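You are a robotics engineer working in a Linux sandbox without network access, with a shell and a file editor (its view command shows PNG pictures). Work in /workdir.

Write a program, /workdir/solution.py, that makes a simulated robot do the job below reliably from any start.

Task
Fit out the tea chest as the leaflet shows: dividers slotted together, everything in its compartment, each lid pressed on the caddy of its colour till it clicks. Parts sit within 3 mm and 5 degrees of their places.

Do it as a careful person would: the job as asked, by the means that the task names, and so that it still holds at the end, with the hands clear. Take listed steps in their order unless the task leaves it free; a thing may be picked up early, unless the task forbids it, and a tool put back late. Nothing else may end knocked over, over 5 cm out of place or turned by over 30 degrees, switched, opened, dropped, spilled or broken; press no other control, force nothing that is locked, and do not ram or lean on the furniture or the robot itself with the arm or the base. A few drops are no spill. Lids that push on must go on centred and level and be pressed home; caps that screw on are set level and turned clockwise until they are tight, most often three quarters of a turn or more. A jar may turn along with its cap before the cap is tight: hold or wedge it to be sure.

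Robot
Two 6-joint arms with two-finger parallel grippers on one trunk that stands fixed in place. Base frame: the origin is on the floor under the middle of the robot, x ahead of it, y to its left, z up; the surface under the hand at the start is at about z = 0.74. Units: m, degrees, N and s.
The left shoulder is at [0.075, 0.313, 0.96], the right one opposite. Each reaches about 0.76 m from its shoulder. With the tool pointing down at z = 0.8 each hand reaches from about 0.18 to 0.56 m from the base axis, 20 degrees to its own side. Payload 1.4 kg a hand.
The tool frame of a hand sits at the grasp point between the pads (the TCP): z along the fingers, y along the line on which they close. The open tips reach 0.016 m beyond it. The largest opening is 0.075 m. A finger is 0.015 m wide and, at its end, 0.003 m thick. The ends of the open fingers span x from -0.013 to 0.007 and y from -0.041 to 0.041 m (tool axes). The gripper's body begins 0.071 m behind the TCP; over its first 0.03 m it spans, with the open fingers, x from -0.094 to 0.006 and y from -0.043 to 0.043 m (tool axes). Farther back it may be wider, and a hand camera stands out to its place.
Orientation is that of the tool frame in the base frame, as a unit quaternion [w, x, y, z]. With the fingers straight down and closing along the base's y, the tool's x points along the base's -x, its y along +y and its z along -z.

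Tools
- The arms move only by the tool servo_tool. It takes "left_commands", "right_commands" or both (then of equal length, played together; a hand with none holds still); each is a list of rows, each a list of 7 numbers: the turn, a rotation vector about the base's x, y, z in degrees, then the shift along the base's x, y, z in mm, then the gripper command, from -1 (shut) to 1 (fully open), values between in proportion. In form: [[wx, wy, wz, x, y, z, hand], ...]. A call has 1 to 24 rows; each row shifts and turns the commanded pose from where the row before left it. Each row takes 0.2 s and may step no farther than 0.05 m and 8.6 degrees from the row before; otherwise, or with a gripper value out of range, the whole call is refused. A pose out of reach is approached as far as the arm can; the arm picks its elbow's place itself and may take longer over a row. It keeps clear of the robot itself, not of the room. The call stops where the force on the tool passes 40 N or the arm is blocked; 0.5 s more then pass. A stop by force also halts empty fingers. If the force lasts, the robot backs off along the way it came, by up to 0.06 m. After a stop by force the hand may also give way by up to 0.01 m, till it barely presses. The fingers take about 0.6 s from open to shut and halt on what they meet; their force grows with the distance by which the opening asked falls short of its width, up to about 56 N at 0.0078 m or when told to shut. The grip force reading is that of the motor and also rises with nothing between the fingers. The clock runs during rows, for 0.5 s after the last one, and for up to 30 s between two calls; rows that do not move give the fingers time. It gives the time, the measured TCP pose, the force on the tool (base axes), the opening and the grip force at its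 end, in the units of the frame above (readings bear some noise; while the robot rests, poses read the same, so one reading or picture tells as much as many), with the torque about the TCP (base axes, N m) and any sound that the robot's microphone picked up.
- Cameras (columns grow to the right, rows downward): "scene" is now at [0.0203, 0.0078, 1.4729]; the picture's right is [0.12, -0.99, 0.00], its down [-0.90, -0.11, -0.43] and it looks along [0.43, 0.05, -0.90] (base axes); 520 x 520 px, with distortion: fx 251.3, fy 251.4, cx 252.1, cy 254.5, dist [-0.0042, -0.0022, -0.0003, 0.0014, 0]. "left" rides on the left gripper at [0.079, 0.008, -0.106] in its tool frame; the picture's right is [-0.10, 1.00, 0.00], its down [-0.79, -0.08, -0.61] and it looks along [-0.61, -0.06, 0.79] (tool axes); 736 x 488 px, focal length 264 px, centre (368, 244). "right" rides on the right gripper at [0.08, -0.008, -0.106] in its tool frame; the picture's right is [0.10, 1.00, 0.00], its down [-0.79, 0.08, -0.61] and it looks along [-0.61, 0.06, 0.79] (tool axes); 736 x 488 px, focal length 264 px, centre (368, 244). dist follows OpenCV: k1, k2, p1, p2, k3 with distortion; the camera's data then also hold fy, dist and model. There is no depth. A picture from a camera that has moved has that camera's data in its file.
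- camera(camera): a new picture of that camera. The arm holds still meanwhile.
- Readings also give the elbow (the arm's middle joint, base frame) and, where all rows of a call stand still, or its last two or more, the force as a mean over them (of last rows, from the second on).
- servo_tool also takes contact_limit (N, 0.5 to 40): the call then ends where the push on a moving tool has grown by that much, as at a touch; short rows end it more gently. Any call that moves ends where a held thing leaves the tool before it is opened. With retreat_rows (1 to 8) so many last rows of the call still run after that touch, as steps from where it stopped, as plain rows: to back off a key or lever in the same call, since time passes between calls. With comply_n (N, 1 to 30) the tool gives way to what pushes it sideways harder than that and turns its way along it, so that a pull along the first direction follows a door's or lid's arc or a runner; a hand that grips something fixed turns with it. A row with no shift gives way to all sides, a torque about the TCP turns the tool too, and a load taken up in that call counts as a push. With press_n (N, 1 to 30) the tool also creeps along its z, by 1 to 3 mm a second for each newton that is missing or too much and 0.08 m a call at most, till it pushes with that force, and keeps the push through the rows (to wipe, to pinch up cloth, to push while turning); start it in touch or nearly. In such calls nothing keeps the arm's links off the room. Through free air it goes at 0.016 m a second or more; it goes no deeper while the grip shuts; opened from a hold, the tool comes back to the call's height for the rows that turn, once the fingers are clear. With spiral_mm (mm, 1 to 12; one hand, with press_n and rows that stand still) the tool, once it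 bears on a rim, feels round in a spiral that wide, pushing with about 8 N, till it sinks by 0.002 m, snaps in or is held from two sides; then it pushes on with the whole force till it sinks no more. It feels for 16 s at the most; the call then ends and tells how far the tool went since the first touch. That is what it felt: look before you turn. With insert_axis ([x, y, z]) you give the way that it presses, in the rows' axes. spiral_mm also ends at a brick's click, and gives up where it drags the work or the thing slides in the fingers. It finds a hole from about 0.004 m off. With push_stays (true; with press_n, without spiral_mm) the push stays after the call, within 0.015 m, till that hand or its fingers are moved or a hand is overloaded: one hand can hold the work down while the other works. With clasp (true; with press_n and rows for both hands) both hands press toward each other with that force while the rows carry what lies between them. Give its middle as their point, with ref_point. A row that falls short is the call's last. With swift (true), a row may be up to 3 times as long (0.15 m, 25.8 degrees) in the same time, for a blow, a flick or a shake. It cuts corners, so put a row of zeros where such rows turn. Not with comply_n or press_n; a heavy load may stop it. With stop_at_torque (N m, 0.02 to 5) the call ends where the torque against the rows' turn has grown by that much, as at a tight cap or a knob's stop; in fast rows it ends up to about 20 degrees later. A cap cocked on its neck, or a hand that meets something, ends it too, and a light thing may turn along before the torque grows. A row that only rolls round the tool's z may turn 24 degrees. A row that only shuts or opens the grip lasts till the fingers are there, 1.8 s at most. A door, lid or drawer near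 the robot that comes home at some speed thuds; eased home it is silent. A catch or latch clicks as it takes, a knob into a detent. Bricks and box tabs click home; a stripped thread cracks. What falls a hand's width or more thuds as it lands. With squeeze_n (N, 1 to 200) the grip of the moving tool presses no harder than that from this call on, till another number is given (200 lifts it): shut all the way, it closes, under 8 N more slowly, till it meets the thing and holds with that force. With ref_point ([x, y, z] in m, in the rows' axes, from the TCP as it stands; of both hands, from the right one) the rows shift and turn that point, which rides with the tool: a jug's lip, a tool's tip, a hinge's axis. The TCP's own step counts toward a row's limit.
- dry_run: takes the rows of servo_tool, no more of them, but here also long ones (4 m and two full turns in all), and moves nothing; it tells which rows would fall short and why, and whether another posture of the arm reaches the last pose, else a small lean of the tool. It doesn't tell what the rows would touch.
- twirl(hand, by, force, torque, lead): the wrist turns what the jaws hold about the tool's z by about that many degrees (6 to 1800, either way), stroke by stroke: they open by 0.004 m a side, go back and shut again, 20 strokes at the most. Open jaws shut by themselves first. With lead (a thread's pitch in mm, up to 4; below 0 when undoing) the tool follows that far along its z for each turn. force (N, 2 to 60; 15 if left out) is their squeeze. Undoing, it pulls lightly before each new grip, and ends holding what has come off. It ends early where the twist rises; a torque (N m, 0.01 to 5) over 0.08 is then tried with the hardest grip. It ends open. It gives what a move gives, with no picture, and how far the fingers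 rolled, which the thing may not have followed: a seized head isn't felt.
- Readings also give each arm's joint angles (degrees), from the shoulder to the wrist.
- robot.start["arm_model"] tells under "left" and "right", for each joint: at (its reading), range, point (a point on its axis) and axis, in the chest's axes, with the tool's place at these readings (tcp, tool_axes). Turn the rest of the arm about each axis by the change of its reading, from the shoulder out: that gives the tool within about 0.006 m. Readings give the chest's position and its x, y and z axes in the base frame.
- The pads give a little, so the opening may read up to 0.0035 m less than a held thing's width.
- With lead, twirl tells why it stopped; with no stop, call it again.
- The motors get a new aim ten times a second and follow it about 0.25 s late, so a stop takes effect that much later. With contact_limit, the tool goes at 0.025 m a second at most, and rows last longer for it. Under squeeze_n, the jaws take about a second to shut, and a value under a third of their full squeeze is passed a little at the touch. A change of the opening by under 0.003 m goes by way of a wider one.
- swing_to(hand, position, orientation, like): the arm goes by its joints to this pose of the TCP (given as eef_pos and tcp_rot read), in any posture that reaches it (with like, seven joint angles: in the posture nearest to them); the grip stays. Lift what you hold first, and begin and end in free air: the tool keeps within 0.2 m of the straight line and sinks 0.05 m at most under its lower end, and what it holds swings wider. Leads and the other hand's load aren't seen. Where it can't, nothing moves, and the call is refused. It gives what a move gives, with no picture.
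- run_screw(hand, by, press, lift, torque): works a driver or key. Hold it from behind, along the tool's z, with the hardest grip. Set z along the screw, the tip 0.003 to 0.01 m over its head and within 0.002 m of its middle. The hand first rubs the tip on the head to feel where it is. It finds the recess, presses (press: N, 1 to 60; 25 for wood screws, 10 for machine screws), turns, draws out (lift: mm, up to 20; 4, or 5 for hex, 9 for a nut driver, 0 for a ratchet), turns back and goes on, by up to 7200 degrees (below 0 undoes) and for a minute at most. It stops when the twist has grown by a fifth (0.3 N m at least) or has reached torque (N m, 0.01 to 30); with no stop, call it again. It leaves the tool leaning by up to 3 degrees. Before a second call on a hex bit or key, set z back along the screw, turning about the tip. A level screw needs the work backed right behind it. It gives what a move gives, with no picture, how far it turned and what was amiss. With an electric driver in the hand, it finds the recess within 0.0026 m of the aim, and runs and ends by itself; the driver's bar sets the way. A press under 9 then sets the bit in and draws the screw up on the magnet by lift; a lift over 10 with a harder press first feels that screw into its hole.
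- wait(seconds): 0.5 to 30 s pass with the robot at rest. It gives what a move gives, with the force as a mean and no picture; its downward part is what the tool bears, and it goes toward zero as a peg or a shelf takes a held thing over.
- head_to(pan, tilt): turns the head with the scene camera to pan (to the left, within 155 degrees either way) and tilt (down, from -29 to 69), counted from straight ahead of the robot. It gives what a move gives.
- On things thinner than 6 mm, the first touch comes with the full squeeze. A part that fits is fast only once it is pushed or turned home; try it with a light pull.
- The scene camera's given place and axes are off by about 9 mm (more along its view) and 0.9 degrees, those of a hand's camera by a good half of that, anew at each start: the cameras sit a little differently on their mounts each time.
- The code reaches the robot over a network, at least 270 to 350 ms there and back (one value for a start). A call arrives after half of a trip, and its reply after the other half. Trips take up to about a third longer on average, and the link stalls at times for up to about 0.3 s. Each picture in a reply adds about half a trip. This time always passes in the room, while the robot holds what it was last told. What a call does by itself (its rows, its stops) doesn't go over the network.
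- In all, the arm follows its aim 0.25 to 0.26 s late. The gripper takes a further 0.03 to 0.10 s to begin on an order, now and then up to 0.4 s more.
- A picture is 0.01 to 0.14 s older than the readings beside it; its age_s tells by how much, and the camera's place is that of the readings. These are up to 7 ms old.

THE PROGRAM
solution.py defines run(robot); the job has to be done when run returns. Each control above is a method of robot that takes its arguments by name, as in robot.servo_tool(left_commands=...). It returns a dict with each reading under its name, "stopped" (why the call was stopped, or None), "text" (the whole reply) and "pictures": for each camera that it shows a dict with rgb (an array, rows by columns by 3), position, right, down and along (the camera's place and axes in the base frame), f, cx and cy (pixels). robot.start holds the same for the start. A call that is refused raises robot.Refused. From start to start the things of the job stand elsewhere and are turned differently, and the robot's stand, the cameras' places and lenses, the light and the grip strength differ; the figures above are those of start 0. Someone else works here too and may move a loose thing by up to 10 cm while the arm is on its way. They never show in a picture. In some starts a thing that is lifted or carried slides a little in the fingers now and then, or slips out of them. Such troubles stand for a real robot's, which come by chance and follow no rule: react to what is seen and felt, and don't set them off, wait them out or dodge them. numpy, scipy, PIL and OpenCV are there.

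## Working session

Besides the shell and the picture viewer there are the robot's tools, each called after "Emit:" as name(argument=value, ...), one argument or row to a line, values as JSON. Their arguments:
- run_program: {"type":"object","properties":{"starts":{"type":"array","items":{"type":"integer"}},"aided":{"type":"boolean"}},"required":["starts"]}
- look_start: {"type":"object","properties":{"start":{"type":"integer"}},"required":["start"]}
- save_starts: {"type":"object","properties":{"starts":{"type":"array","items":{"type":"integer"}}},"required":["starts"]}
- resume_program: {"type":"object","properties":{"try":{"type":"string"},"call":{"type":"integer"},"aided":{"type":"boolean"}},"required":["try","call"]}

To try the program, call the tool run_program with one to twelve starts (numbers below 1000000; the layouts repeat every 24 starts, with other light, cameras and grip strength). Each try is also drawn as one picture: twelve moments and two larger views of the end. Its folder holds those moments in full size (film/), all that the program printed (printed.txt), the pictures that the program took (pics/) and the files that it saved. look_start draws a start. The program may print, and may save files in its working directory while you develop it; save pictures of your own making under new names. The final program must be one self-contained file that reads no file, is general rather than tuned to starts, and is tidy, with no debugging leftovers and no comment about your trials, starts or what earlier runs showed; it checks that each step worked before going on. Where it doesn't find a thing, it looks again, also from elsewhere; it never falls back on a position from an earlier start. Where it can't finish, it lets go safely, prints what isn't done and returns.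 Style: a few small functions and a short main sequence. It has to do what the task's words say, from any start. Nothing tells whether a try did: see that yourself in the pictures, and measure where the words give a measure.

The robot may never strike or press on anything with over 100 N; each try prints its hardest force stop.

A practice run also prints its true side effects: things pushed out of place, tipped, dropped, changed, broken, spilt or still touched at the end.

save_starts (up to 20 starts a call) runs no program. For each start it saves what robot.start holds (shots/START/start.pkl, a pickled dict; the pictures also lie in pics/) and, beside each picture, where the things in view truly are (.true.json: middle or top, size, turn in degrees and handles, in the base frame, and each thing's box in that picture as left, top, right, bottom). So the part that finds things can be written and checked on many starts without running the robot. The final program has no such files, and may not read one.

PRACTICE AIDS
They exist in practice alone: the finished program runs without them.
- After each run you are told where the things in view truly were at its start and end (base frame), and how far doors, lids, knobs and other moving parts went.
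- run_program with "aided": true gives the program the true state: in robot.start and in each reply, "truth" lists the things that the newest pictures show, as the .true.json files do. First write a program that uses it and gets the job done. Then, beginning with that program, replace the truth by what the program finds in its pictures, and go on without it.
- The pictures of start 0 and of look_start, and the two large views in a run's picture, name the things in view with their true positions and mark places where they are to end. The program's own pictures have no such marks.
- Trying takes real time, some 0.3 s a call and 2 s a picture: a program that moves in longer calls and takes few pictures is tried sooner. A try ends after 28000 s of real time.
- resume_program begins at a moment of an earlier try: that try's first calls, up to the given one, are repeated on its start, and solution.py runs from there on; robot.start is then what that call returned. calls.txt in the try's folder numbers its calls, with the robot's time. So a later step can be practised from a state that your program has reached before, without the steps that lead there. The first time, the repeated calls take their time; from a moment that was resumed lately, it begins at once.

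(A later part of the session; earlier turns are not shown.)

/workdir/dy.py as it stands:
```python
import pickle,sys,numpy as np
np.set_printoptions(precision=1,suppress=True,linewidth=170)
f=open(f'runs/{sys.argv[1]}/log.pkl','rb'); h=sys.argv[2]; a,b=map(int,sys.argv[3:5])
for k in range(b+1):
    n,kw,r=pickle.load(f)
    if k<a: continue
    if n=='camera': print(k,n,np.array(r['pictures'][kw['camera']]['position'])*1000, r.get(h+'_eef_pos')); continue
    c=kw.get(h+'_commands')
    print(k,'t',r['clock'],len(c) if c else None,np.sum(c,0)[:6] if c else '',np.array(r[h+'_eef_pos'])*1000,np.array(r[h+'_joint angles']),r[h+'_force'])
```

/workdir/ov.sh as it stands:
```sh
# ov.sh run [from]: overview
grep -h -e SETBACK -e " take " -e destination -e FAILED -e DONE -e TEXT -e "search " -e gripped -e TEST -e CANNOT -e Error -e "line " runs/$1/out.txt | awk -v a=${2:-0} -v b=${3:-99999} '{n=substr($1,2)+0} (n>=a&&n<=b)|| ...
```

Emit:
run_program(
  starts=[188,164,140,187,139,94,170,130],
  aided=true,
)

```text
start 188: the program ran to its end; ended at 154 s after 73 calls; force stops 0; side effects: none; picture: runs/039_start188/film.png
truly, at the start (base frame, m): long divider middle [0.538, 0.196, 0.767], turned 0.0 degrees; short divider middle [0.458, 0.238, 0.767], turned 0.0 degrees; short divider middle [0.458, 0.288, 0.767], turned 0.0 degrees; short divider middle [0.458, 0.338, 0.767], turned 0.0 degrees; short divider middle [0.458, 0.388, 0.767], turned 0.0 degrees; green tea caddy middle [0.366, -0.355, 0.775], turned 164.0 degrees; yellow tea caddy middle [0.432, -0.453, 0.778], turned -78.0 degrees; red tea caddy middle [0.681, -0.431, 0.778], turned -150.0 degrees; blue tea caddy middle [0.76, -0.324, 0.77], turned -70.0 degrees;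 purple tea caddy middle [0.578, -0.289, 0.778], turned -90.0 degrees; honey jar middle [0.581, 0.274, 0.777], turned 89.0 degrees; creamer jar middle [0.772, 0.296, 0.769], turned -65.0 degrees; pink sugar carton middle [0.454, 0.483, 0.769], turned 4.0 degrees; creamer jar middle [0.63, 0.499, 0.769], turned -64.0 degrees; honey jar middle [0.732, 0.438, 0.769], turned -4.0 degrees; green caddy lid middle [0.567, -0.394, 0.756], turned -98.0 degrees
truly, at the end (base frame, m): long divider middle [0.538, 0.196, 0.767], turned 0.0 degrees; short divider middle [0.458, 0.238, 0.767], turned 0.0 degrees; short divider middle [0.458, 0.288, 0.767], turned 0.0 degrees; short divider middle [0.458, 0.338, 0.767], turned 0.0 degrees; short divider middle [0.458, 0.388, 0.767], turned 0.0 degrees; green tea caddy middle [0.366, -0.355, 0.775], turned 164.0 degrees; yellow tea caddy middle [0.432, -0.453, 0.778], turned -78.0 degrees; red tea caddy middle [0.681, -0.431, 0.778], turned -150.0 degrees; blue tea caddy middle [0.76, -0.324, 0.77], turned -70.0 degrees; purple tea caddy middle [0.578, -0.289, 0.778], turned -90.0 degrees; honey jar middle [0.581, 0.274, 0.777], turned 89.0 degrees; creamer jar middle [0.433, 0.044, 0.769], turned -98.0 degrees; creamer jar middle [0.63, 0.499, 0.769], turned -64.0 degrees; honey jar middle [0.732, 0.438, 0.769], turned -4.0 degrees; green caddy lid middle [0.567, -0.394, 0.756], turned -98.0 degrees; yellow caddy lid middle [0.368, -0.24, 0.753], turned 5.0 degrees

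start 164: the program ran to its end; ended at 205 s after 90 calls; force stops 0; side effects: none; picture: runs/039_start164/film.png
truly, at the start (base frame, m): long divider middle [0.538, 0.196, 0.767], turned 0.0 degrees; short divider middle [0.458, 0.238, 0.767], turned 0.0 degrees; short divider middle [0.458, 0.288, 0.767], turned 0.0 degrees; short divider middle [0.458, 0.338, 0.767], turned 0.0 degrees; short divider middle [0.458, 0.388, 0.767], turned 0.0 degrees; green tea caddy middle [0.366, -0.355, 0.775], turned 164.0 degrees; yellow tea caddy middle [0.432, -0.453, 0.778], turned -78.0 degrees; red tea caddy middle [0.681, -0.431, 0.778], turned -150.0 degrees; blue tea caddy middle [0.76, -0.324, 0.77], turned -70.0 degrees; purple tea caddy middle [0.578, -0.289, 0.778], turned -90.0 degrees; honey jar middle [0.581, 0.274, 0.777], turned 89.0 degrees; creamer jar middle [0.772, 0.296, 0.769], turned -65.0 degrees; pink sugar carton middle [0.454, 0.483, 0.769], turned 4.0 degrees; creamer jar middle [0.63, 0.499, 0.769], turned -64.0 degrees; honey jar middle [0.732, 0.438, 0.769], turned -4.0 degrees; green caddy lid middle [0.567, -0.394, 0.756], turned -98.0 degrees
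truly, at the end (base frame, m): long divider middle [0.538, 0.196, 0.767], turned 0.0 degrees; short divider middle [0.458, 0.238, 0.767], turned 0.0 degrees; green tea caddy middle [0.366, -0.355, 0.775], turned 164.0 degrees; yellow tea caddy middle [0.432, -0.453, 0.778], turned -78.0 degrees; red tea caddy middle [0.681, -0.431, 0.778], turned -150.0 degrees; blue tea caddy middle [0.76, -0.324, 0.77], turned -70.0 degrees; purple tea caddy middle [0.578, -0.289, 0.778], turned -90.0 degrees; honey jar middle [0.581, 0.274, 0.777], turned 89.0 degrees; creamer jar middle [0.433, 0.047, 0.769], turned -107.0 degrees; creamer jar middle [0.63, 0.499, 0.769], turned -64.0 degrees; honey jar middle [0.732, 0.438, 0.769], turned -4.0 degrees; green caddy lid middle [0.567, -0.394, 0.756], turned -98.0 degrees; yellow caddy lid middle [0.368, -0.24, 0.753], turned 5.0 degrees; red caddy lid middle [0.405, -0.131, 0.748], turned -16.0 degrees; blue caddy lid middle [0.577, -0.466, 0.754], turned -111.0 degrees; purple caddy lid middle [0.498, -0.332, 0.756], turned 180.0 degrees
Setback: the white jar is not where it was.

start 140: the program ran to its end; ended at 159 s after 78 calls; force stops 0; side effects: none; picture: runs/039_start140/film.png
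truly, at the start (base frame, m): long divider middle [0.538, 0.196, 0.767], turned 0.0 degrees; short divider middle [0.458, 0.238, 0.767], turned 0.0 degrees; short divider middle [0.458, 0.288, 0.767], turned 0.0 degrees; short divider middle [0.458, 0.338, 0.767], turned 0.0 degrees; short divider middle [0.458, 0.388, 0.767], turned 0.0 degrees; green tea caddy middle [0.366, -0.355, 0.775], turned 164.0 degrees; yellow tea caddy middle [0.432, -0.453, 0.778], turned -78.0 degrees; red tea caddy middle [0.681, -0.431, 0.778], turned -150.0 degrees; blue tea caddy middle [0.76, -0.323, 0.77], turned -70.0 degrees; purple tea caddy middle [0.578, -0.289, 0.778], turned -90.0 degrees; honey jar middle [0.581, 0.274, 0.777], turned 89.0 degrees; creamer jar middle [0.771, 0.297, 0.769], turned -65.0 degrees; pink sugar carton middle [0.454, 0.484, 0.769], turned 4.0 degrees; creamer jar middle [0.63, 0.499, 0.769], turned -64.0 degrees; honey jar middle [0.732, 0.438, 0.769], turned -4.0 degrees; green caddy lid middle [0.567, -0.394, 0.756], turned -98.0 degrees
truly, at the end (base frame, m): long divider middle [0.538, 0.196, 0.767], turned 0.0 degrees; short divider middle [0.458, 0.238, 0.767], turned 0.0 degrees; short divider middle [0.458, 0.288, 0.767], turned 0.0 degrees; green tea caddy middle [0.366, -0.355, 0.775], turned 164.0 degrees; yellow tea caddy middle [0.432, -0.453, 0.778], turned -78.0 degrees; red tea caddy middle [0.681, -0.431, 0.778], turned -150.0 degrees; blue tea caddy middle [0.76, -0.323, 0.77], turned -70.0 degrees; purple tea caddy middle [0.578, -0.289, 0.778], turned -90.0 degrees; honey jar middle [0.581, 0.274, 0.777], turned 89.0 degrees; creamer jar middle [0.435, 0.044, 0.769], turned -91.0 degrees; creamer jar middle [0.63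, 0.499, 0.769], turned -64.0 degrees; honey jar middle [0.732, 0.438, 0.769], turned -4.0 degrees; green caddy lid middle [0.567, -0.394, 0.756], turned -98.0 degrees; yellow caddy lid middle [0.368, -0.24, 0.753], turned 5.0 degrees; red caddy lid middle [0.405, -0.131, 0.748], turned -16.0 degrees; blue caddy lid middle [0.577, -0.466, 0.754], turned -111.0 degrees

start 187: the program ran to its end; ended at 160 s after 74 calls; force stops 0; side effects: none; picture: runs/039_start187/film.png
truly, at the start (base frame, m): long divider middle [0.538, 0.096, 0.767], turned 0.0 degrees; short divider middle [0.458, 0.138, 0.767], turned 0.0 degrees; short divider middle [0.458, 0.188, 0.767], turned 0.0 degrees; short divider middle [0.458, 0.238, 0.767], turned 0.0 degrees; short divider middle [0.458, 0.288, 0.767], turned 0.0 degrees; green tea caddy middle [0.414, -0.577, 0.774], turned 22.0 degrees; yellow tea caddy middle [0.706, -0.607, 0.77], turned -57.0 degrees; red tea caddy middle [0.797, -0.386, 0.77], turned 7.0 degrees; blue tea caddy middle [0.52, -0.641, 0.77], turned -16.0 degrees; purple tea caddy middle [0.368, -0.46, 0.775], turned 79.0 degrees; honey jar middle [0.671, 0.285, 0.777], turned 96.0 degrees; creamer jar middle [0.732, 0.183, 0.769], turned -160.0 degrees; pink sugar carton middle [0.568, 0.201, 0.777], turned -20.0 degrees; creamer jar middle [0.54, 0.398, 0.769], turned 168.0 degrees; honey jar middle [0.728, 0.391, 0.769], turned 114.0 degrees; green caddy lid middle [0.511, -0.54, 0.756], turned 22.0 degrees
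truly, at the end (base frame, m): long divider middle [0.538, 0.096, 0.767], turned 0.0 degrees; short divider middle [0.458, 0.138, 0.767], turned 0.0 degrees; short divider middle [0.458, 0.188, 0.767], turned 0.0 degrees; short divider middle [0.458, 0.238, 0.767], turned 0.0 degrees; short divider middle [0.458, 0.288, 0.767], turned 0.0 degrees; yellow tea caddy middle [0.706, -0.607, 0.77], turned -57.0 degrees; red tea caddy middle [0.433, -0.05, 0.77], turned 16.0 degrees; blue tea caddy middle [0.52, -0.641, 0.77], turned -16.0 degrees; honey jar middle [0.671, 0.285, 0.777], turned 96.0 degrees; creamer jar middle [0.732, 0.183, 0.769], turned -160.0 degrees; pink sugar carton middle [0.568, 0.201, 0.777], turned -20.0 degrees; creamer jar middle [0.54, 0.398, 0.769], turned 168.0 degrees; honey jar middle [0.728, 0.391, 0.769], turned 114.0 degrees; green caddy lid middle [0.511, -0.54, 0.756], turned 22.0 degrees; yellow caddy lid middle [0.419, -0.196, 0.748], turned -11.0 degrees; blue caddy lid middle [0.73, -0.47, 0.748], turned 162.0 degrees

start 139: the program ran to its end; ended at 163 s after 76 calls; force stops 0; side effects: none; picture: runs/039_start139/film.png
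truly, at the start (base frame, m): long divider middle [0.538, 0.096, 0.767], turned 0.0 degrees; short divider middle [0.458, 0.138, 0.767], turned 0.0 degrees; short divider middle [0.458, 0.188, 0.767], turned 0.0 degrees; short divider middle [0.458, 0.238, 0.767], turned 0.0 degrees; short divider middle [0.458, 0.288, 0.767], turned 0.0 degrees; green tea caddy middle [0.414, -0.577, 0.774], turned 22.0 degrees; yellow tea caddy middle [0.706, -0.607, 0.77], turned -57.0 degrees; red tea caddy middle [0.797, -0.386, 0.77], turned 7.0 degrees; blue tea caddy middle [0.52, -0.641, 0.77], turned -16.0 degrees; purple tea caddy middle [0.368, -0.46, 0.775], turned 79.0 degrees; honey jar middle [0.671, 0.285, 0.777], turned 96.0 degrees; creamer jar middle [0.732, 0.183, 0.769], turned -160.0 degrees; pink sugar carton middle [0.568, 0.201, 0.777], turned -20.0 degrees; creamer jar middle [0.54, 0.398, 0.769], turned 168.0 degrees; honey jar middle [0.728, 0.391, 0.769], turned 114.0 degrees; green caddy lid middle [0.511, -0.54, 0.756], turned 22.0 degrees
truly, at the end (base frame, m): long divider middle [0.538, 0.096, 0.767], turned 0.0 degrees; short divider middle [0.458, 0.138, 0.767], turned 0.0 degrees; short divider middle [0.458, 0.188, 0.767], turned 0.0 degrees; short divider middle [0.458, 0.238, 0.767], turned 0.0 degrees; short divider middle [0.458, 0.288, 0.767], turned 0.0 degrees; green tea caddy middle [0.414, -0.577, 0.774], turned 22.0 degrees; yellow tea caddy middle [0.706, -0.607, 0.77], turned -57.0 degrees; red tea caddy middle [0.435, -0.048, 0.77], turned 27.0 degrees; blue tea caddy middle [0.52, -0.641, 0.77], turned -16.0 degrees; purple tea caddy middle [0.368, -0.46, 0.775], turned 79.0 degrees; honey jar middle [0.671, 0.285, 0.777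], turned 96.0 degrees; creamer jar middle [0.732, 0.183, 0.769], turned -160.0 degrees; pink sugar carton middle [0.568, 0.201, 0.777], turned -20.0 degrees; creamer jar middle [0.54, 0.398, 0.769], turned 168.0 degrees; honey jar middle [0.728, 0.391, 0.769], turned 114.0 degrees; green caddy lid middle [0.511, -0.54, 0.756], turned 22.0 degrees

start 94: the program ran to its end; ended at 150 s after 69 calls; force stops 0; side effects: none; picture: runs/039_start94/film.png
truly, at the start (base frame, m): long divider middle [0.488, 0.346, 0.767], turned 0.0 degrees; short divider middle [0.408, 0.388, 0.767], turned 0.0 degrees; short divider middle [0.408, 0.438, 0.767], turned 0.0 degrees; short divider middle [0.408, 0.488, 0.767], turned 0.0 degrees; short divider middle [0.408, 0.538, 0.767], turned 0.0 degrees; green tea caddy middle [0.705, -0.251, 0.77], turned -30.0 degrees; yellow tea caddy middle [0.467, -0.245, 0.778], turned 157.0 degrees; red tea caddy middle [0.531, -0.377, 0.77], turned 126.0 degrees; blue tea caddy middle [0.597, -0.097, 0.778], turned -90.0 degrees; purple tea caddy middle [0.609, -0.37, 0.77], turned -82.0 degrees; honey jar middle [0.48, 0.632, 0.769], turned -109.0 degrees; creamer jar middle [0.712, 0.561, 0.769], turned 133.0 degrees; pink sugar carton middle [0.661, 0.419, 0.774], turned 43.0 degrees; creamer jar middle [0.37, 0.178, 0.769], turned -118.0 degrees; honey jar middle [0.371, 0.635, 0.769], turned -77.0 degrees; green caddy lid middle [0.381, -0.24, 0.756], turned -25.0 degrees
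truly, at the end (base frame, m): long divider middle [0.488, 0.346, 0.767], turned 0.0 degrees; short divider middle [0.408, 0.388, 0.767], turned 0.0 degrees; short divider middle [0.408, 0.438, 0.767], turned 0.0 degrees; short divider middle [0.408, 0.488, 0.767], turned 0.0 degrees; green tea caddy middle [0.705, -0.251, 0.77], turned -30.0 degrees; yellow tea caddy middle [0.467, -0.245, 0.778], turned 157.0 degrees; red tea caddy middle [0.531, -0.377, 0.77], turned 126.0 degrees; blue tea caddy middle [0.597, -0.097, 0.778], turned -90.0 degrees; purple tea caddy middle [0.609, -0.37, 0.77], turned -82.0 degrees; creamer jar middle [0.377, 0.262, 0.769], turned 62.0 degrees; pink sugar carton middle [0.661, 0.419, 0.774], turned 43.0 degrees; creamer jar middle [0.37, 0.178, 0.769], turned -118.0 degrees; green caddy lid middle [0.381, -0.24, 0.756], turned -25.0 degrees; yellow caddy lid middle [0.309, -0.282, 0.752], turned -4.0 degrees; red caddy lid middle [0.445, -0.097, 0.756], turned 180.0 degrees; blue caddy lid middle [0.369, 0.074, 0.748], turned -41.0 degrees

start 170: the program ran to its end; ended at 380 s after 186 calls; force stops 0; side effects: none; picture: runs/039_start170/film.png
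truly, at the start (base frame, m): long divider middle [0.488, 0.096, 0.767], turned 0.0 degrees; short divider middle [0.408, 0.138, 0.767], turned 0.0 degrees; short divider middle [0.408, 0.188, 0.767], turned 0.0 degrees; short divider middle [0.408, 0.238, 0.767], turned 0.0 degrees; short divider middle [0.408, 0.288, 0.767], turned 0.0 degrees; green tea caddy middle [0.813, -0.375, 0.77], turned 15.0 degrees; yellow tea caddy middle [0.34, -0.569, 0.776], turned 164.0 degrees; red tea caddy middle [0.596, -0.628, 0.77], turned 170.0 degrees; blue tea caddy middle [0.6, -0.347, 0.778], turned -90.0 degrees; purple tea caddy middle [0.675, -0.549, 0.77], turned -159.0 degrees; honey jar middle [0.507, 0.347, 0.769], turned -115.0 degrees; creamer jar middle [0.613, 0.313, 0.777], turned -157.0 degrees; pink sugar carton middle [0.531, 0.198, 0.777], turned 65.0 degrees; creamer jar middle [0.415, 0.415, 0.769], turned 89.0 degrees; honey jar middle [0.707, 0.327, 0.769], turned -56.0 degrees; green caddy lid middle [0.315, -0.37, 0.753], turned 169.0 degrees
truly, at the end (base frame, m): long divider middle [0.488, 0.096, 0.767], turned 0.0 degrees; short divider middle [0.408, 0.138, 0.767], turned 0.0 degrees; short divider middle [0.408, 0.188, 0.767], turned 0.0 degrees; short divider middle [0.408, 0.238, 0.767], turned 0.0 degrees; short divider middle [0.408, 0.288, 0.767], turned 0.0 degrees; green tea caddy middle [0.837, -0.42, 0.77], turned 119.0 degrees; yellow tea caddy middle [0.34, -0.569, 0.776], turned 164.0 degrees; red tea caddy middle [0.596, -0.628, 0.77], turned 170.0 degrees; blue tea caddy middle [0.6, -0.347, 0.778], turned -90.0 degrees; purple tea caddy middle [0.675, -0.549, 0.77], turned -159.0 degrees; honey jar middle [0.507, 0.347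, 0.769], turned -115.0 degrees; creamer jar middle [0.613, 0.313, 0.777], turned -157.0 degrees; pink sugar carton middle [0.531, 0.198, 0.777], turned 65.0 degrees; creamer jar middle [0.415, 0.415, 0.769], turned 89.0 degrees; honey jar middle [0.707, 0.327, 0.769], turned -56.0 degrees; green caddy lid middle [0.315, -0.37, 0.753], turned 169.0 degrees
Setback: the green caddy was missed.
Setback: the green caddy was missed.
Setback: the green caddy was missed.
Setback: no green caddy is within reach.
Setback: no green caddy is within reach.

start 130: the program ran to its end; ended at 164 s after 76 calls; force stops 0; side effects: none; picture: runs/039_start130/film.png
truly, at the start (base frame, m): long divider middle [0.488, 0.246, 0.767], turned 0.0 degrees; short divider middle [0.408, 0.288, 0.767], turned 0.0 degrees; short divider middle [0.408, 0.338, 0.767], turned 0.0 degrees; short divider middle [0.408, 0.388, 0.767], turned 0.0 degrees; short divider middle [0.408, 0.438, 0.767], turned 0.0 degrees; green tea caddy middle [0.78, -0.297, 0.77], turned -122.0 degrees; yellow tea caddy middle [0.528, -0.325, 0.778], turned -90.0 degrees; red tea caddy middle [0.491, -0.46, 0.77], turned 38.0 degrees; blue tea caddy middle [0.6, -0.197, 0.778], turned -90.0 degrees; purple tea caddy middle [0.654, -0.455, 0.77], turned 93.0 degrees; honey jar middle [0.681, 0.331, 0.769], turned -55.0 degrees; creamer jar middle [0.433, 0.577, 0.769], turned -134.0 degrees; pink sugar carton middle [0.736, 0.5, 0.769], turned 2.0 degrees; creamer jar middle [0.697, 0.407, 0.769], turned 175.0 degrees; honey jar middle [0.553, 0.537, 0.769], turned -30.0 degrees; green caddy lid middle [0.405, -0.373, 0.756], turned -38.0 degrees
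truly, at the end (base frame, m): long divider middle [0.488, 0.246, 0.767], turned 0.0 degrees; short divider middle [0.408, 0.288, 0.767], turned 0.0 degrees; short divider middle [0.408, 0.338, 0.767], turned 0.0 degrees; short divider middle [0.408, 0.388, 0.767], turned 0.0 degrees; short divider middle [0.408, 0.438, 0.767], turned 0.0 degrees; green tea caddy middle [0.378, 0.099, 0.77], turned -67.0 degrees; yellow tea caddy middle [0.528, -0.325, 0.778], turned -90.0 degrees; red tea caddy middle [0.491, -0.46, 0.77], turned 38.0 degrees; blue tea caddy middle [0.6, -0.197, 0.778], turned -90.0 degrees; purple tea caddy middle [0.654, -0.455, 0.77], turned 93.0 degrees; honey jar middle [0.681, 0.331, 0.769], turned -55.0 degrees; creamer jar middle [0.433, 0.577, 0.769], turned -134.0 degrees; pink sugar carton middle [0.736, 0.5, 0.769], turned 2.0 degrees; creamer jar middle [0.697, 0.407, 0.769], turned 175.0 degrees; honey jar middle [0.553, 0.537, 0.769], turned -30.0 degrees; red caddy lid middle [0.448, -0.197, 0.756], turned 180.0 degrees
```

```bash
cd /workdir; for d in runs/039_*; do echo $d; W=140 sh ov.sh $(basename $d) | grep -v destination; grep -h -e " error " -e ROCK $d/out.txt | sed -E "s/np.float64//g; s/  +/ /g" | cut -c1-170; done
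```

```text
runs/039_start130
[57] TEST green caddy (array([789, -296, 770]), np.float64(729)) [('green tea caddy', [0, -0, 0]), ('pink sugar carton', [0, 0, 0])]
[60] take green caddy right 29 tilt 71 72 at [784 -298 737 -0 0 -15]
[68] gripped green caddy 41 [0 1 4 -0 0 0 ]
[17 p8 t31] error left [ 0.01 -0.04 -0.01 -1.96 -0.19 1.11 0.06 0.06 -0.02 0.01 -0.12 -0. 0.02 0. -0.38 0.08 -0.95 -0. ] [-5.4 2.33 9.43] [520.15 31.47 740. 0. 0. 0.06]
[30 p14 t57] error right [-0.03 -0.05 -0.15 -2.29 -0.14 -0.33 -0.28 -0.3 -0.11 -0.01 -0.13 0.01 -1.01 -0.54 1.23 -0.07 -0.7 -0. ] [2.15 4.46 5.13] [521.55 32.94 740. 0. 0
runs/039_start139
[58] TEST red caddy (array([790, -388, 770]), np.float64(736)) [('red tea caddy', [0, -0, 0]), ('creamer jar', [0, 0, 0]), ('honey jar', [0,
[61] take red caddy right 25 tilt 64 65 at [790 -386 739 -0 0 8]
[70] gripped red caddy 44 [-0 0 0 0 0 3]
[15 p7 t32] error left [ 0.03 0.15 -0.29 -2.66 3.55 1.89 0.32 -0.13 -0.34 -0.01 -0.07 -0. -0.04 0. 1.21 0.16 -0.9 -0. ] [-1.62 -4.29 -2.64] [ 581.63 -106.39 740. 0. 0. 1.
[28 p13 t60] error right [ 0.34 -0.54 0.13 4.55 1.09 0.98 0.15 0.22 0.04 -0.17 -0.08 -0. 14.29 -0.14 -2.96 -0.05 -0.24 0. ] [ 4.8 4.41 -1.3 ] [ 557.28 -117.76 740. 0. 0. 
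runs/039_start140
[61] TEST white jar (array([783, 308, 767]), np.float64(723)) [('blue tea caddy', [0, -0, 0]), ('creamer jar', [0, 0, 0]), ('honey jar', [0,
[64] take white jar left 15 tilt 60 60 at [779 309 736 0 -0 20]
[70] gripped white jar 40 [2 -0 -0 0 -0 0]
[16 p8 t28] error left [ 0.01 -0.19 0.02 1.08 0.69 -2.78 0.14 -0.22 -0.16 -0.1 -0.02 0.01 -0.04 -0. 0.43 0.05 -0.36 -0. ] [ 2.36 5.02 -1.82] [557.11 -13.16 740. 0. 0. 0.0
[29 p14 t54] error right [ 0.4 -0.28 -0.49 -6.74 -1.37 0.92 0.06 0.11 -0.18 0.03 -0.1 -0. -14.82 -0.58 1.02 -0.2 -0.51 0. ] [-3.77 -2.12 -1.64] [575.55 -7.45 740. 0. 0. 0
runs/039_start164
[58] TEST white jar (array([781, 311, 765]), np.float64(721)) [('blue tea caddy', [0, -0, 0]), ('creamer jar', [0, 0, 0]), ('honey jar', [0,
[61] SETBACK the white jar is not where it was
[61] TEST white jar False [('blue tea caddy', [0, -0, 0]), ('creamer jar', [0, 0, 0]), ('honey jar', [0, 0, 0])]
[76] search white jar [780 221 737 0 -0 -11]
[79] take white jar left 15 tilt 65 65 at [776 218 736 0 -0 -11]
[84] gripped white jar 39 [1 0 0 -0 -0 -0]
[15 p7 t31] error left [ 0. -0.33 0.08 0.97 0.7 -2.81 0.01 -0.45 -0.17 -0.08 -0.19 0.02 0. -0. 1.09 0.04 -0.22 -0. ] [-1.24 -1.77 1.14] [558.78 -13.49 740. 0. 0. 0.31]
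[28 p13 t60] error right [ 0.34 -0.37 -0.21 -6.85 -1.53 0.9 0.19 -0.18 -0.07 0.13 0.05 0.01 -13.64 -0.65 -0.44 -0.18 -0.75 0. ] [-0.33 -5.05 2.11] [575.8 -7.88 740. 0. 0.
runs/039_start170
[57] TEST green caddy (array([808, -370 , 770]), np.float64(751)) [('green tea caddy', [0, -0, 0])]
[60] take green caddy right 31 tilt 71 72 at [806 -367 737 -0 0 -22]
[67] gripped green caddy 44 [-0 0 -3 0 0 -0]
[72] TEST green caddy (array([810, -368, 766]), np.float64(753)) [('green tea caddy', [0, -0, 0])]
[75] take green caddy right 37 tilt 71 72 at [810 -367 737 -0 0 -7]
[85] gripped green caddy 44 [-2 0 -4 -0 0 0]
[90] TEST green caddy (array([812, -367, 766]), np.float64(755)) [('green tea caddy', [0, -0, 0])]
[93] take green caddy right 46 tilt 71 72 at [811 -369 737 -0 0 5]
[101] gripped green caddy 39 [1 0 1 -0 -0 0]
[102] SETBACK the green caddy was missed
[102] TEST green caddy False [('green tea caddy', [0, -0, 0])]
[115] search green caddy [816 -366 738 -0 0 10 ]
[118] take green caddy right 49 tilt 71 72 at [813 -367 737 -0 0 5]
[123] gripped green caddy 39 [0 -0 -0 -0 -0 -0]
[124] SETBACK the green caddy was missed
[124] TEST green caddy False [('green tea caddy', [0, -0, 0])]
[135] search green caddy [818 -367 740 -0 0 -3]
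[138] take green caddy right 53 tilt 71 72 at [815 -367 736 -0 0 0]
[144] gripped green caddy 0 [-2 -0 -2 0 -0 0]
[145] SETBACK the green caddy was missed
[145] TEST green caddy False [('green tea caddy', [0, -0, 0])]
[158] search green caddy [834 -408 739 0 0 6]
[158] SETBACK no green caddy is within reach
[158] TEST green caddy False [('green tea caddy', [0, -0, 0])]
[186] search green caddy [832 -410 739 0 0 -17]
[186] SETBACK no green caddy is within reach
[15 p7 t32] error left [ 0.02 0.04 0.06 1.91 1.41 -3.46 0.01 -0.1 -0.05 0.07 0.05 0.01 0.01 0. -1.38 0.15 -0.86 -0. ] [ 2.32 -9.66 7.15] [ 507.27 -110.28 740. 0. 0. 0.64]
[28 p13 t60] error right [ 0.26 0.12 -0.15 0.73 -0.39 1.97 0.01 -0.09 -0.15 -0.04 -0.16 0.01 -1.1 0.11 -0.07 -0.05 -0.67 0. ] [2.26 5.64 4.52] [ 507.04 -111.9 740. 0. 0. 
[97 p40 t194] ROCK right [ -6.39 80.86 36.44 -10.81 86.52 -3.73] [(1.6), (1.3)]
runs/039_start187
[59] TEST red caddy (array([788, -387, 772]), np.float64(733)) [('red tea caddy', [0, -0, 0]), ('creamer jar', [0, 0, 0]), ('honey jar', [0,
[62] take red caddy right 25 tilt 69 70 at [791 -388 740 -0 0 -13]
[68] gripped red caddy 41 [-0 1 -0 0 -0 0]
[15 p7 t29] error left [ 0.01 -0.02 -0.51 -2.63 3.82 2.06 -0.02 -0.16 -0.24 -0.08 -0. -0. -0.04 0. 1.04 0.14 -0.58 -0. ] [-4.02 -0.06 7.61] [ 582.77 -107.05 740. 0. 0. 1.
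[28 p13 t56] error right [ 0.27 -0.83 -0.01 4.67 1.33 1.51 0.36 0.06 0. 0.12 -0.07 0. 14.61 -0.05 -4.1 -0.17 -0.06 0. ] [-2.38 -1.13 0.88] [ 558.47 -118.3 740. 0. 0. -0.2
runs/039_start188
[58] TEST white jar (array([782, 309, 765]), np.float64(722)) [('blue tea caddy', [0, -0, 0]), ('creamer jar', [0, 0, 0]), ('honey jar', [0,
[61] take white jar left 15 tilt 60 60 at [781 309 738 0 -0 -27]
[66] gripped white jar 39 [1 -1 -1 -0 -0 0]
[16 p8 t29] error left [ 0.01 -0.39 -0.16 1.29 0.5 -2.57 0.3 -0.06 -0.17 -0.15 -0.07 0.01 0.03 -0. -1.66 0.09 -0.39 -0. ] [ 4.03 3.87 -3.68] [557.76 -13.93 740. 0. 0. 0.1
[29 p14 t56] error right [ 0.28 -0.18 -0.49 -7.04 -1.28 0.41 -0.07 0.18 -0.13 0.01 -0.05 -0. -15. -0.36 1.49 -0.07 -0.48 0. ] [-5.79 -2.58 3.23] [576.94 -7.37 740. 0. 0. 
runs/039_start94
[55] TEST white jar (array([721, 558, 767]), np.float64(709)) []
[59] take white jar left 26 tilt 68 68 at [722 558 738 0 -0 3]
[63] gripped white jar 39 [1 -0 1 -0 -0 0]
[15 p7 t27] error left [-0. -0.79 -0.32 -5.25 0.49 -3.89 0.09 0. -0.14 -0.12 -0.03 0.01 0.02 0. 0.77 0.09 -0.1 0. ] [ 6.06 2.93 -9.29] [535.76 137.27 740. 0. 0. 0.33]
[28 p13 t54] error right [-0.25 0.12 0.04 2.86 0.27 0.2 -0.19 0.1 0.12 0.07 -0.02 -0. 15.05 0.48 -1.05 -0.13 -0.81 -0. ] [-2.41 4.03 5.05] [518.15 130.38 740. 0. 0. -0.46
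```

```bash
cd /workdir && awk '{n=substr($1,2)+0} n>=58&&n<=102' runs/039_start170/out.txt | grep -v -e examine -e TEST | sed -E "s/  +/ /g; s/ p[0-9]+ t[0-9]+\]/]/" | cut -c1-130; echo; awk '{n=substr($1,2)+0} n>=219&&n<=234' runs/038_start170/out.txt | sed -E "s/  +/ /g; s/ p[0-9]+ t[0-9]+\]/]/" | cut -c1-130; python3 dy.py 039_start170 right 61 67 | cut -c1-150
```

```text
[58] move right 19 miss [ 2.1 0.57 0.89 -0.17 0.21 -0.13] F [0.1, -0.7, 0.6]
[60] sight green caddy [-2.16 2.57 -2.91 -0.1 0.1 -3.75] q 0.85 0.78 shown 1.00
[60] take green caddy right 31.73 tilt 71.57 72.00 at [ 806.16 -367.76 737.14 -0.23 0.39 -22.18]
[61] move right 10 miss [-1.36 -1.46 0.72 -0.06 -0.34 -0.07] F [7.2, -0.4, -1.4]
[63] sight green caddy [ 1.6 -0.35 -1.01 0.14 -0.14 -2.98] q 0.80 0.68 shown 0.91
[64] nudge [-0.68 -3.63 2.37 -0.35 -0.38 0.7 ]
[65] nudge [ 1.38 -0.06 2.53 0.02 -0.23 0.13]
[66] move right 3 miss [ 0.21 0.45 -2.05 -0.03 0.03 0.22] F [13.9, -1.5, -3.3]
[67] gripped green caddy 44.20 [-0.39 0.35 -3.13 0.07 0.18 -0.13]
[67] destination False [ 807.79 -367.76 736.12 0.06 0.29 -4.2 ] tilt 71.52 margin 3.82
[68] move right 11 miss [-2.21 0.49 -7.99 0.2 1.39 -0.05] F [-5.5, 1.0, 0.9]
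[69] nudge [-0.28 -0.76 -2.98 0.02 0.41 -0.42]
[70] lean right miss [ 1.34 -0.47 5.24 -0.05 -0.89 0.03] F [13.8, -0.9, -1.5] [0.06, 0.66, -0.04]
[72] move right 10 miss [ 1.5 -1.53 4.44 -0.27 -0.9 -0.37] F [4.8, -1.3, -0.4]
[72] PLAN [('green caddy', 'left', inf), ('green caddy', 'right', 36.0)]
[73] move right 6 miss [ 0.52 -0.26 -0.56 0.49 -0.07 -0.02] F [-1.6, -0.6, -0.7]
[75] sight green caddy [ 0.55 0.5 1.19 -0.16 0.17 -3.58] q 0.86 0.74 shown 0.99
[75] take green caddy right 37.37 tilt 71.55 72.00 at [ 810.61 -367.77 737.31 -0.1 0.45 -7.78]
[76] move right 10 miss [-2.25 1.8 -0.91 -0.31 0.05 0.14] F [-5.0, 0.9, 2.4]
[78] sight green caddy [ 1.48 -0.19 -1.24 -0.12 -0.05 2.28] q 0.82 0.67 shown 0.90
[79] nudge [ 0.05 1.2 4.24 -0.04 -0.45 -0.5 ]
[80] nudge [-2.05 1.21 -2.17 0.24 0.29 -0.32]
[81] move right 2 miss [-1.12 -0.63 -4.41 -0.2 0.44 -0.08] F [-3.9, 0.7, 0.6]
[82] nudge [-2.82 0.16 -4.31 -0.05 0.29 0.31]
[83] nudge [-1.6 1.21 -2.24 -0.06 0.2 0.13]
[84] nudge [-2.38 0.66 -4.21 -0.08 0.45 0.15]
[85] gripped green caddy 44.20 [-2.5 0.6 -4.21 -0.08 0.45 0.12]
[85] destination False [ 812.08 -367.37 736.07 -0.28 0.4 0.7 ] tilt 71.15 margin -0.11
[86] move right 11 miss [-3.51 0.01 -6.08 0.05 1.14 -0.09] F [-6.9, 1.2, 1.3]
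[87] nudge [-0.7 -0.97 -3.27 0.38 0.41 -0.13]
[88] lean right miss [-0.06 -0.4 4.37 -0.35 -0.57 0.17] F [6.1, -1.4, 0.0] [0.02, 0.44, 0.05]
[90] move right 10 miss [ 1.54 0.34 0.95 0.01 -0.43 0.13] F [3.2, -0.2, -0.8]
[90] PLAN [('green caddy', 'left', inf), ('green caddy', 'right', 46.8)]
[91] move right 6 miss [-0.58 0.79 -2.73 0.12 0.16 0.19] F [4.3, -0.9, 1.6]
[93] sight green caddy [-0.99 -1.22 1.45 0.01 0.22 5.22] q 0.89 0.79 shown 0.98
[93] take green caddy right 46.72 tilt 71.42 72.00 at [ 811.62 -369.32 737.52 -0.28 0.61 5.92]
[94] move right 10 miss [ 1.03 -0.66 4.43 -0.11 -0.5 0.03] F [-5.0, 0.0, 0.2]
[97] ROCK right [ -6.39 80.86 36.44 -10.81 86.52 -3.73] [np.float64(1.6), np.float64(1.3)]
[97] sight green caddy [ 1.29 0.05 -2.04 0.12 -0.07 0.91] q 0.80 0.68 shown 0.91
[98] nudge [ 2.4 0.58 7.62 -0.14 -0.68 -0.47]
[99] nudge [-0.83 -1.26 -1.76 0.16 0.3 -0.22]
[100] move right 2 miss [-0.27 -0.07 0.73 -0.24 0.06 0.17] F [-5.2, 0.4, 1.6]
[101] gripped green caddy 39.60 [ 1.22 0.59 1.28 -0.28 -0.57 0.47]
[102] SETBACK the green caddy was missed

[219] move left 23 miss [ 0.04 -0.56 -0.19 0.09 0.19 0.15] F [-0.1, -0.8, 0.7]
[220] move right 10 miss [-0.07 -1.47 1.97 -0.27 0.21 -0.5 ] F [-6.2, 1.5, 0.1]
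[222] sight green caddy [-2.03 2.21 -3.01 -0.02 0.13 -4.41] q 0.88 0.79 shown 1.00
[222] take green caddy right 31.32 tilt 71.56 72.00 at [ 806.08 -368.9 737.51 -0.13 0.45 -0.23]
[223] move right 10 miss [-0.84 0.87 -0.27 -0.16 0.1 -0.02] F [-4.7, 0.2, 1.1]
[225] sight green caddy [ 2. 0.43 -0.86 0.01 -0.13 0.54] q 0.81 0.66 shown 0.90
[226] nudge [ 1.05 0.19 2.72 0.01 -0.26 -0. ]
[227] move right 3 miss [ 1.18 -0.78 0.49 0.13 -0.42 0.22] F [-2.9, -0.2, 1.2]
[228] gripped green caddy 42.90 [ 1.24 -1.33 -1.01 0.1 -0.42 0.03]
[228] destination False [370.53 -50.25 740. 0. -0. 80. ] tilt 72.41 margin 28.52
[230] move right 30 miss [-4.18 0.89 -6.3 -0.84 0.81 -0.17] F [-0.1, -0.8, 2.1]
[231] nudge [-1.91 -0.07 -3.02 -0.34 0.45 -0.22]
[232] lean right miss [ 2.43 0.02 2.35 0.06 -0.15 -0.24] F [-0.9, -0.6, 1.0] [-0.01, 0.01, -0.02]
[234] move right 10 miss [ 4.36 0.8 4.86 0.1 -1.01 0.09] F [-0.6, 1.0, -1.7]
[234] PLAN [('green caddy', 'left', 4.6), ('green caddy', 'right', 6.2)]
61 t 141.5 11 [ -2.2 -23.9   6.9  70.7 -10.8 -27.8] [ 797.5 -376.5  828.3] [ -6.7  80.4   0.   38.5 -12.4  85.6  -3.8] [7.2, -0.4, -1.4]
62 camera [ 673.3 -384.   781.3] None
63 camera [ 673.3 -384.   781.2] None
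64 t 143.7 1 [ 0.2  0.1 -2.3  2.6  3.2  0.1] [ 799.8 -376.2  829. ] [ -6.1  81.2   0.   36.9 -11.9  88.1  -3.2] [-10.1, 0.3, 1.5]
65 t 144.9 1 [ 0.3  0.3 -0.6  0.6  2.9 -1.3] [ 801.9 -372.6  829.2] [ -5.7  82.1   0.   34.6 -10.2  88.9  -2.5] [10.3, -2.1, -2.8]
66 t 146.5 4 [  0.    0.2  -0.1  -0.7   0.8 -21.7] [ 800.9 -372.1  807.3] [ -5.7  85.    0.   33.6 -11.9  88.9  -2.5] [13.9, -1.5, -3.3]
67 t 148.5 2 [-0.  0.  0.  0.  0.  0.] [ 800.3 -372.2  806.2] [ -5.6  85.1   0.   33.6 -11.8  89.3  -2.3] [-0.3, 0.3, 0.7]
```

```bash
cd /workdir && wc -l src/*.py && cat src/g_plan.py
```

```text
   188 src/a_geometry.py
   180 src/b_shapes.py
   319 src/c_vision.py
   311 src/d_arm.py
   152 src/e_survey.py
   176 src/f_detect.py
   179 src/g_plan.py
   269 src/h_bench.py
   267 src/i_skills.py
   144 src/z_main.py
  2185 total


# ---------------------------------------------------------------- planning grips

# How far beyond the TCP the middle of a thing is held, and what speaks against holding it farther out.
PINCH, SHALLOW_PINCHES = 8., {13: 5, 19: 11, 22: 16}
# For each kind: the height of the fingertips over its foot, and the places along it to grip.
GRIPS = {"long divider": (22, (0, -56, -112)), "short divider": (22, (-29,)), "carton": (42, (0,)),
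         "caddy": (41, (0,)), "closed caddy": (51, (0,)), "jar": (43, (0,)), "lid": (2.5, (0,))}
PICK_GAP, RELEASE_GAP, RAKE_GAP = 18., 7., 7.
RELEASE_HEIGHT = 3.
RELAY_COST, RISKY_COST = 8., 36.
BODY_FRONT, ARM_GAP, FAR_OFF = 170., 180., 670.


def ways_to_hold(thing):
    """Tool poses in the thing's frame, and what speaks against each.

    A thing is held by its top, and by the very fingertips if it is far off.
    One that has toppled is held by its sides, or by its ends if there is no room beside it.
    """
    def by_top(tilts, pinch, height, along=0):
        attitudes = pointing(0, tilts) @ shift(z=-pinch)
        tips = apply(attitudes, finger_sections(0)[0, 0])[..., Z].min(1)
        return shift(x=along, z=height - tips) @ attitudes

    height, places = GRIPS[thing.kind]
    # A lid that lies aslant rests on a mat's edge, which the fingertips have to clear.
    height += 3 * (thing.kind == "lid" and 5 < lean_of(thing.pose) < 30)
    tilts = np.arange(-40, 71, 5)
    # Tilted backward, the hand's camera looks straight down on the load, which hides how it leans.
    blindness = 6 * ramp(tilts, -5, -20) * ("divider" not in thing.kind)
    groups = [(by_top(tilts, PINCH, height, along), rank + blindness) for rank, along in enumerate(places)]
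    if "divider" not in thing.kind:
        tilts, farthest = (np.arange(48, 57), 19) if thing.kind == "lid" else (np.arange(58, 75, 2), 22)
        groups += [(by_top(tilts, pinch, thing.size[Z] - 8), cost)
                   for pinch, cost in SHALLOW_PINCHES.items() if pinch <= farthest]
    if "divider" not in thing.kind and thing.toppled:
        groups += [(shift(z=thing.size[Z] * .58) @ pointing(0, np.arange(-175, 180, 10)) @ shift(z=-PINCH - 3), 0)]
    if thing.tall and thing.toppled:
        across = shift(z=thing.size[Z] / 2) @ turn(X, np.array([90, -90])) @ shift(z=thing.size[Y] / 2 + 2)
        groups += [(across @ pointing(0, tilt), 2) for tilt in ([0] if thing.round else [0, 20, 40])]
    return (np.concatenate([ways for ways, _ in groups]),
            np.concatenate([np.broadcast_to(costs, len(ways)) for ways, costs in groups]))


def pinched_axis(pose, tools):
    """Along which of its axes the fingers would close on a thing at the pose."""
    return np.where(abs(tools[..., :3, Y] @ pose[:3, Z]) > .7, Z, Y)


def spun(thing, pose):
    """The poses in which the thing looks the same; of a round one, the first has a level y."""
    if not thing.round:
        return pose @ turn(Z, np.arange(0, 360, 90 if thing.size[X] == thing.size[Y] else 180))
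    level = np.degrees(np.arctan2(pose[Z, Y], pose[Z, X]))
    return pose @ turn(Z, level + np.arange(0, 360, 10))


def tool_costs(bench, arm, thing, pose, tools, leeway=0):
    """How awkward each tool pose is for holding the thing at the pose.

    The cost is endless where the arm does not reach or the hand would touch something.
    """
    hands = np.array([hand_points(width + bench.gap_at(pose)) for width in thing.size])
    clearance = 5 * ramp(hands[Y, :, Z], -15, -70) - leeway
    low, high = (BODY_FRONT, bench.bounds[0, Y] - 150, min(thing.bottom(pose), TABLE + 10)), bench.bounds[1]
    costs = np.full(tools.shape[:-2], np.inf)
    joints, margins = arm.joints_for(tools)
    usable = (margins > -leeway) & (apply(tools, hands[Y, ::5])[..., Z].min(-1) > low[Z] - leeway)
    usable[usable] = arm_gap(arm.side, joints[usable], PARKED) > ARM_GAP - 5 * leeway
    if usable.any():
        points = apply(tools[usable], hands[pinched_axis(pose, tools[usable])])
        near = [solid for solid in bench.solids(thing) if distances(place_of(pose), [solid]) < 260]
        x, y, z = np.moveaxis(points, -1, 0)
        room = np.minimum.reduce([high[X] - x, x - low[X], high[Y] - y, y - low[Y], 3 * (z - low[Z])])
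        room[z < CRUISE] = np.minimum(room[z < CRUISE], distances(points[z < CRUISE], near))
        room = (room - clearance).min(-1)
        margins = np.minimum(margins[usable], arm.joints_for(shift(z=45) @ tools[usable])[1]).clip(-2)
        costs[usable] = (np.where(room > 0, 8 * np.exp(-room / 2.5), np.inf) + 8 * np.exp(-margins / 5)
                         + ((180 - lean_of(tools[usable])) / 40) ** 2 + abs(joints[usable][:, 5]) / 300
                         + 10 * arm.shakiness(joints[usable]) + 1.5 * arm.staleness(tools[usable]))
    return costs


def grip_costs(bench, arm, thing, pose, ways):
    """For each way to hold the thing at the pose: the best tool pose, and its cost."""
    tools = spun(thing, pose) @ ways[:, None]
    costs = tool_costs(bench, arm, thing, pose, tools)
    return tools[np.arange(len(ways)), costs.argmin(1)], costs.min(1)


def stops_for(bench, thing):
    """Poses in which the thing may be put down: on the strip in front of the chest, or in its rack."""
    if "divider" in thing.kind:
        return [] if thing.taken_at is None else [thing.taken_at]
    spots = apply(bench.chest.pose, np.transpose(grid((-135, -175), (0, -65, 65, -130, 130), [20])))
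    spots = spots[(distances(spots, bench.solids(thing)) > 45) & (spots[:, X] > bench.bounds[0, X] + 40)]
    places = [(spot, rest) for spot in spots for rest in rests(thing, False)]
    if thing.toppled:
        places += [(spot, rest) for spot in spots[:3] for rest in rests(thing, True)[:12]]
    return [shift(*spot[:2], TABLE + height) @ attitude @ shift(z=-thing.size[Z] / 2)
            for spot, (attitude, height) in places]


def hazard(bench, thing, pose):
    """What speaks against a stop: the table's edge, loose things near by, and doubt that it is free."""
    place = place_of(thing.middle(pose))
    crowding = [(8 if part.toppled else 1.5) * ramp(distances(place, part.solids()), 110, 45)
                for part in bench.loose_parts(thing)]
    lost = [part.last_seen for part in bench.parts if part.pose is None and part.last_seen is not None]
    doubt = sum(6 * ramp(norm((place - spot)[:2]), 65, 45) for spot in bench.doubtful + lost)
    return 2.5 * ramp(place[X] - bench.bounds[0, X], 100, 50) + max(crowding, default=0) + doubt


def rake_start(bench, arm, rake, lid):
    """Where a rake is to begin: beside the lid, and as far beyond it as the arm reaches."""
    x, y, _ = place_of(lid.pose) - shoulder(arm.side)
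    angles = np.outer((45, 55, 62, 68, 73), (-1, 1)).ravel()
    starts = (shift(*lid.pose[:2, 3], lid.bottom(lid.pose) + 7)
              @ turn(Z, np.degrees(np.arctan2(y, x)) + angles) @ shift(x=RAKE_GAP + (lid.size[X] + rake.size[X]) / 2))
    ways, penalties = ways_to_hold(rake)
    costs = [min(grip_costs(bench, arm, rake, start, ways)[1] + penalties) for start in starts]
    return starts[np.argmin(costs + .6 * abs(angles))]


def stroke_start(bench, arm, thing):
    """The cost and the pose at which the fingertips bear on a toppled thing, at best beyond its crest."""
    x, y, _ = -arm.inward(thing.middle())
    along, beyond, tilt = grid((-22, -11, 0, 11, 22), (0, 4, 8, 12), (50, 55, 60, 63, 66, 68))
    crest = apply(thing.middle(), np.outer(along, (0, 0, 1))) + [0, 0, thing.size[X] / 2 - 5]
    tools = (shift(*crest.T) @ turn(Z, np.degrees(np.arctan2(y, x))) @ shift(x=beyond)
             @ pointing(0, tilt) @ shift(-FINGER_FRONT, 0, -FINGER[0, 0]))
    costs = tool_costs(bench, arm, thing, thing.pose, tools) + .3 * abs(along) - beyond
    return costs.min(), tools[costs.argmin()]


class Plan:
    """How a thing best gets to its goal: at once, or by way of stops on the table."""

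    def __init__(self, bench, thing, goal):
        self.bench, self.thing = bench, thing
        self.ways, self.penalties = ways_to_hold(thing)
        self.poses = [goal] + stops_for(bench, thing)
        costs = np.array([[self.putting(arm, k, self.ways)[1] + self.penalties for arm in bench.arms]
                          for k in range(len(self.poses))])
        relay_costs = RELAY_COST + np.array([hazard(bench, thing, pose) for pose in self.poses[1:]])
        self.remaining = np.array([0] + [np.inf] * (len(costs) - 1))
        for _ in range(4):
            self.onward = (costs + self.remaining[:, None, None]).min(0)
            self.remaining[1:] = relay_costs + (costs[1:] + self.onward).min((1, 2))

    def putting(self, arm, k, ways, height=0):
        tools, costs = grip_costs(self.bench, arm, self.thing, shift(z=height) @ self.poses[k], ways)
        if self.bench.over_chest(place_of(self.poses[k])):
            costs = 2 * costs + np.interp(180 - lean_of(tools), (30, 45, 55), (0, 7.5, 40), right=np.inf)
            costs += 8 * ramp(arm.joints_for(tools)[0][:, 2], STRETCHED - 5, STRETCHED - 20)
        return shift(z=-height) @ tools, costs

    def taking(self, arm):
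        """What it costs to begin with this arm, the way to hold the thing, and the tool pose."""
        tools, costs = grip_costs(self.bench, arm, self.thing, self.thing.pose, self.ways)
        costs += self.penalties + self.onward[self.bench.arms.index(arm)]
        return costs.min(), self.ways[costs.argmin()], tools[costs.argmin()]

    def destination(self, arm, goal_allowed):
        """Where the arm had best put the thing as it now holds it, and whether that is the goal.

        If the hold suits no place, the hand goes back to where it took the thing.
        """
        hold, height = arm.load[1], RELEASE_HEIGHT * self.thing.tall
        tools, costs = map(np.concatenate, zip(*(self.putting(arm, k, inv(hold)[None], height)
                                                 for k in range(len(self.poses)))))
        costs += np.minimum(self.remaining, 99)
        costs[0] += 0 if goal_allowed else np.inf
        if np.isinf(costs.min()):
            return arm.grasp @ hold, False
        arm.tried.append(tools[costs.argmin()])
        return arm.tried[-1] @ hold, costs.argmin() == 0
```

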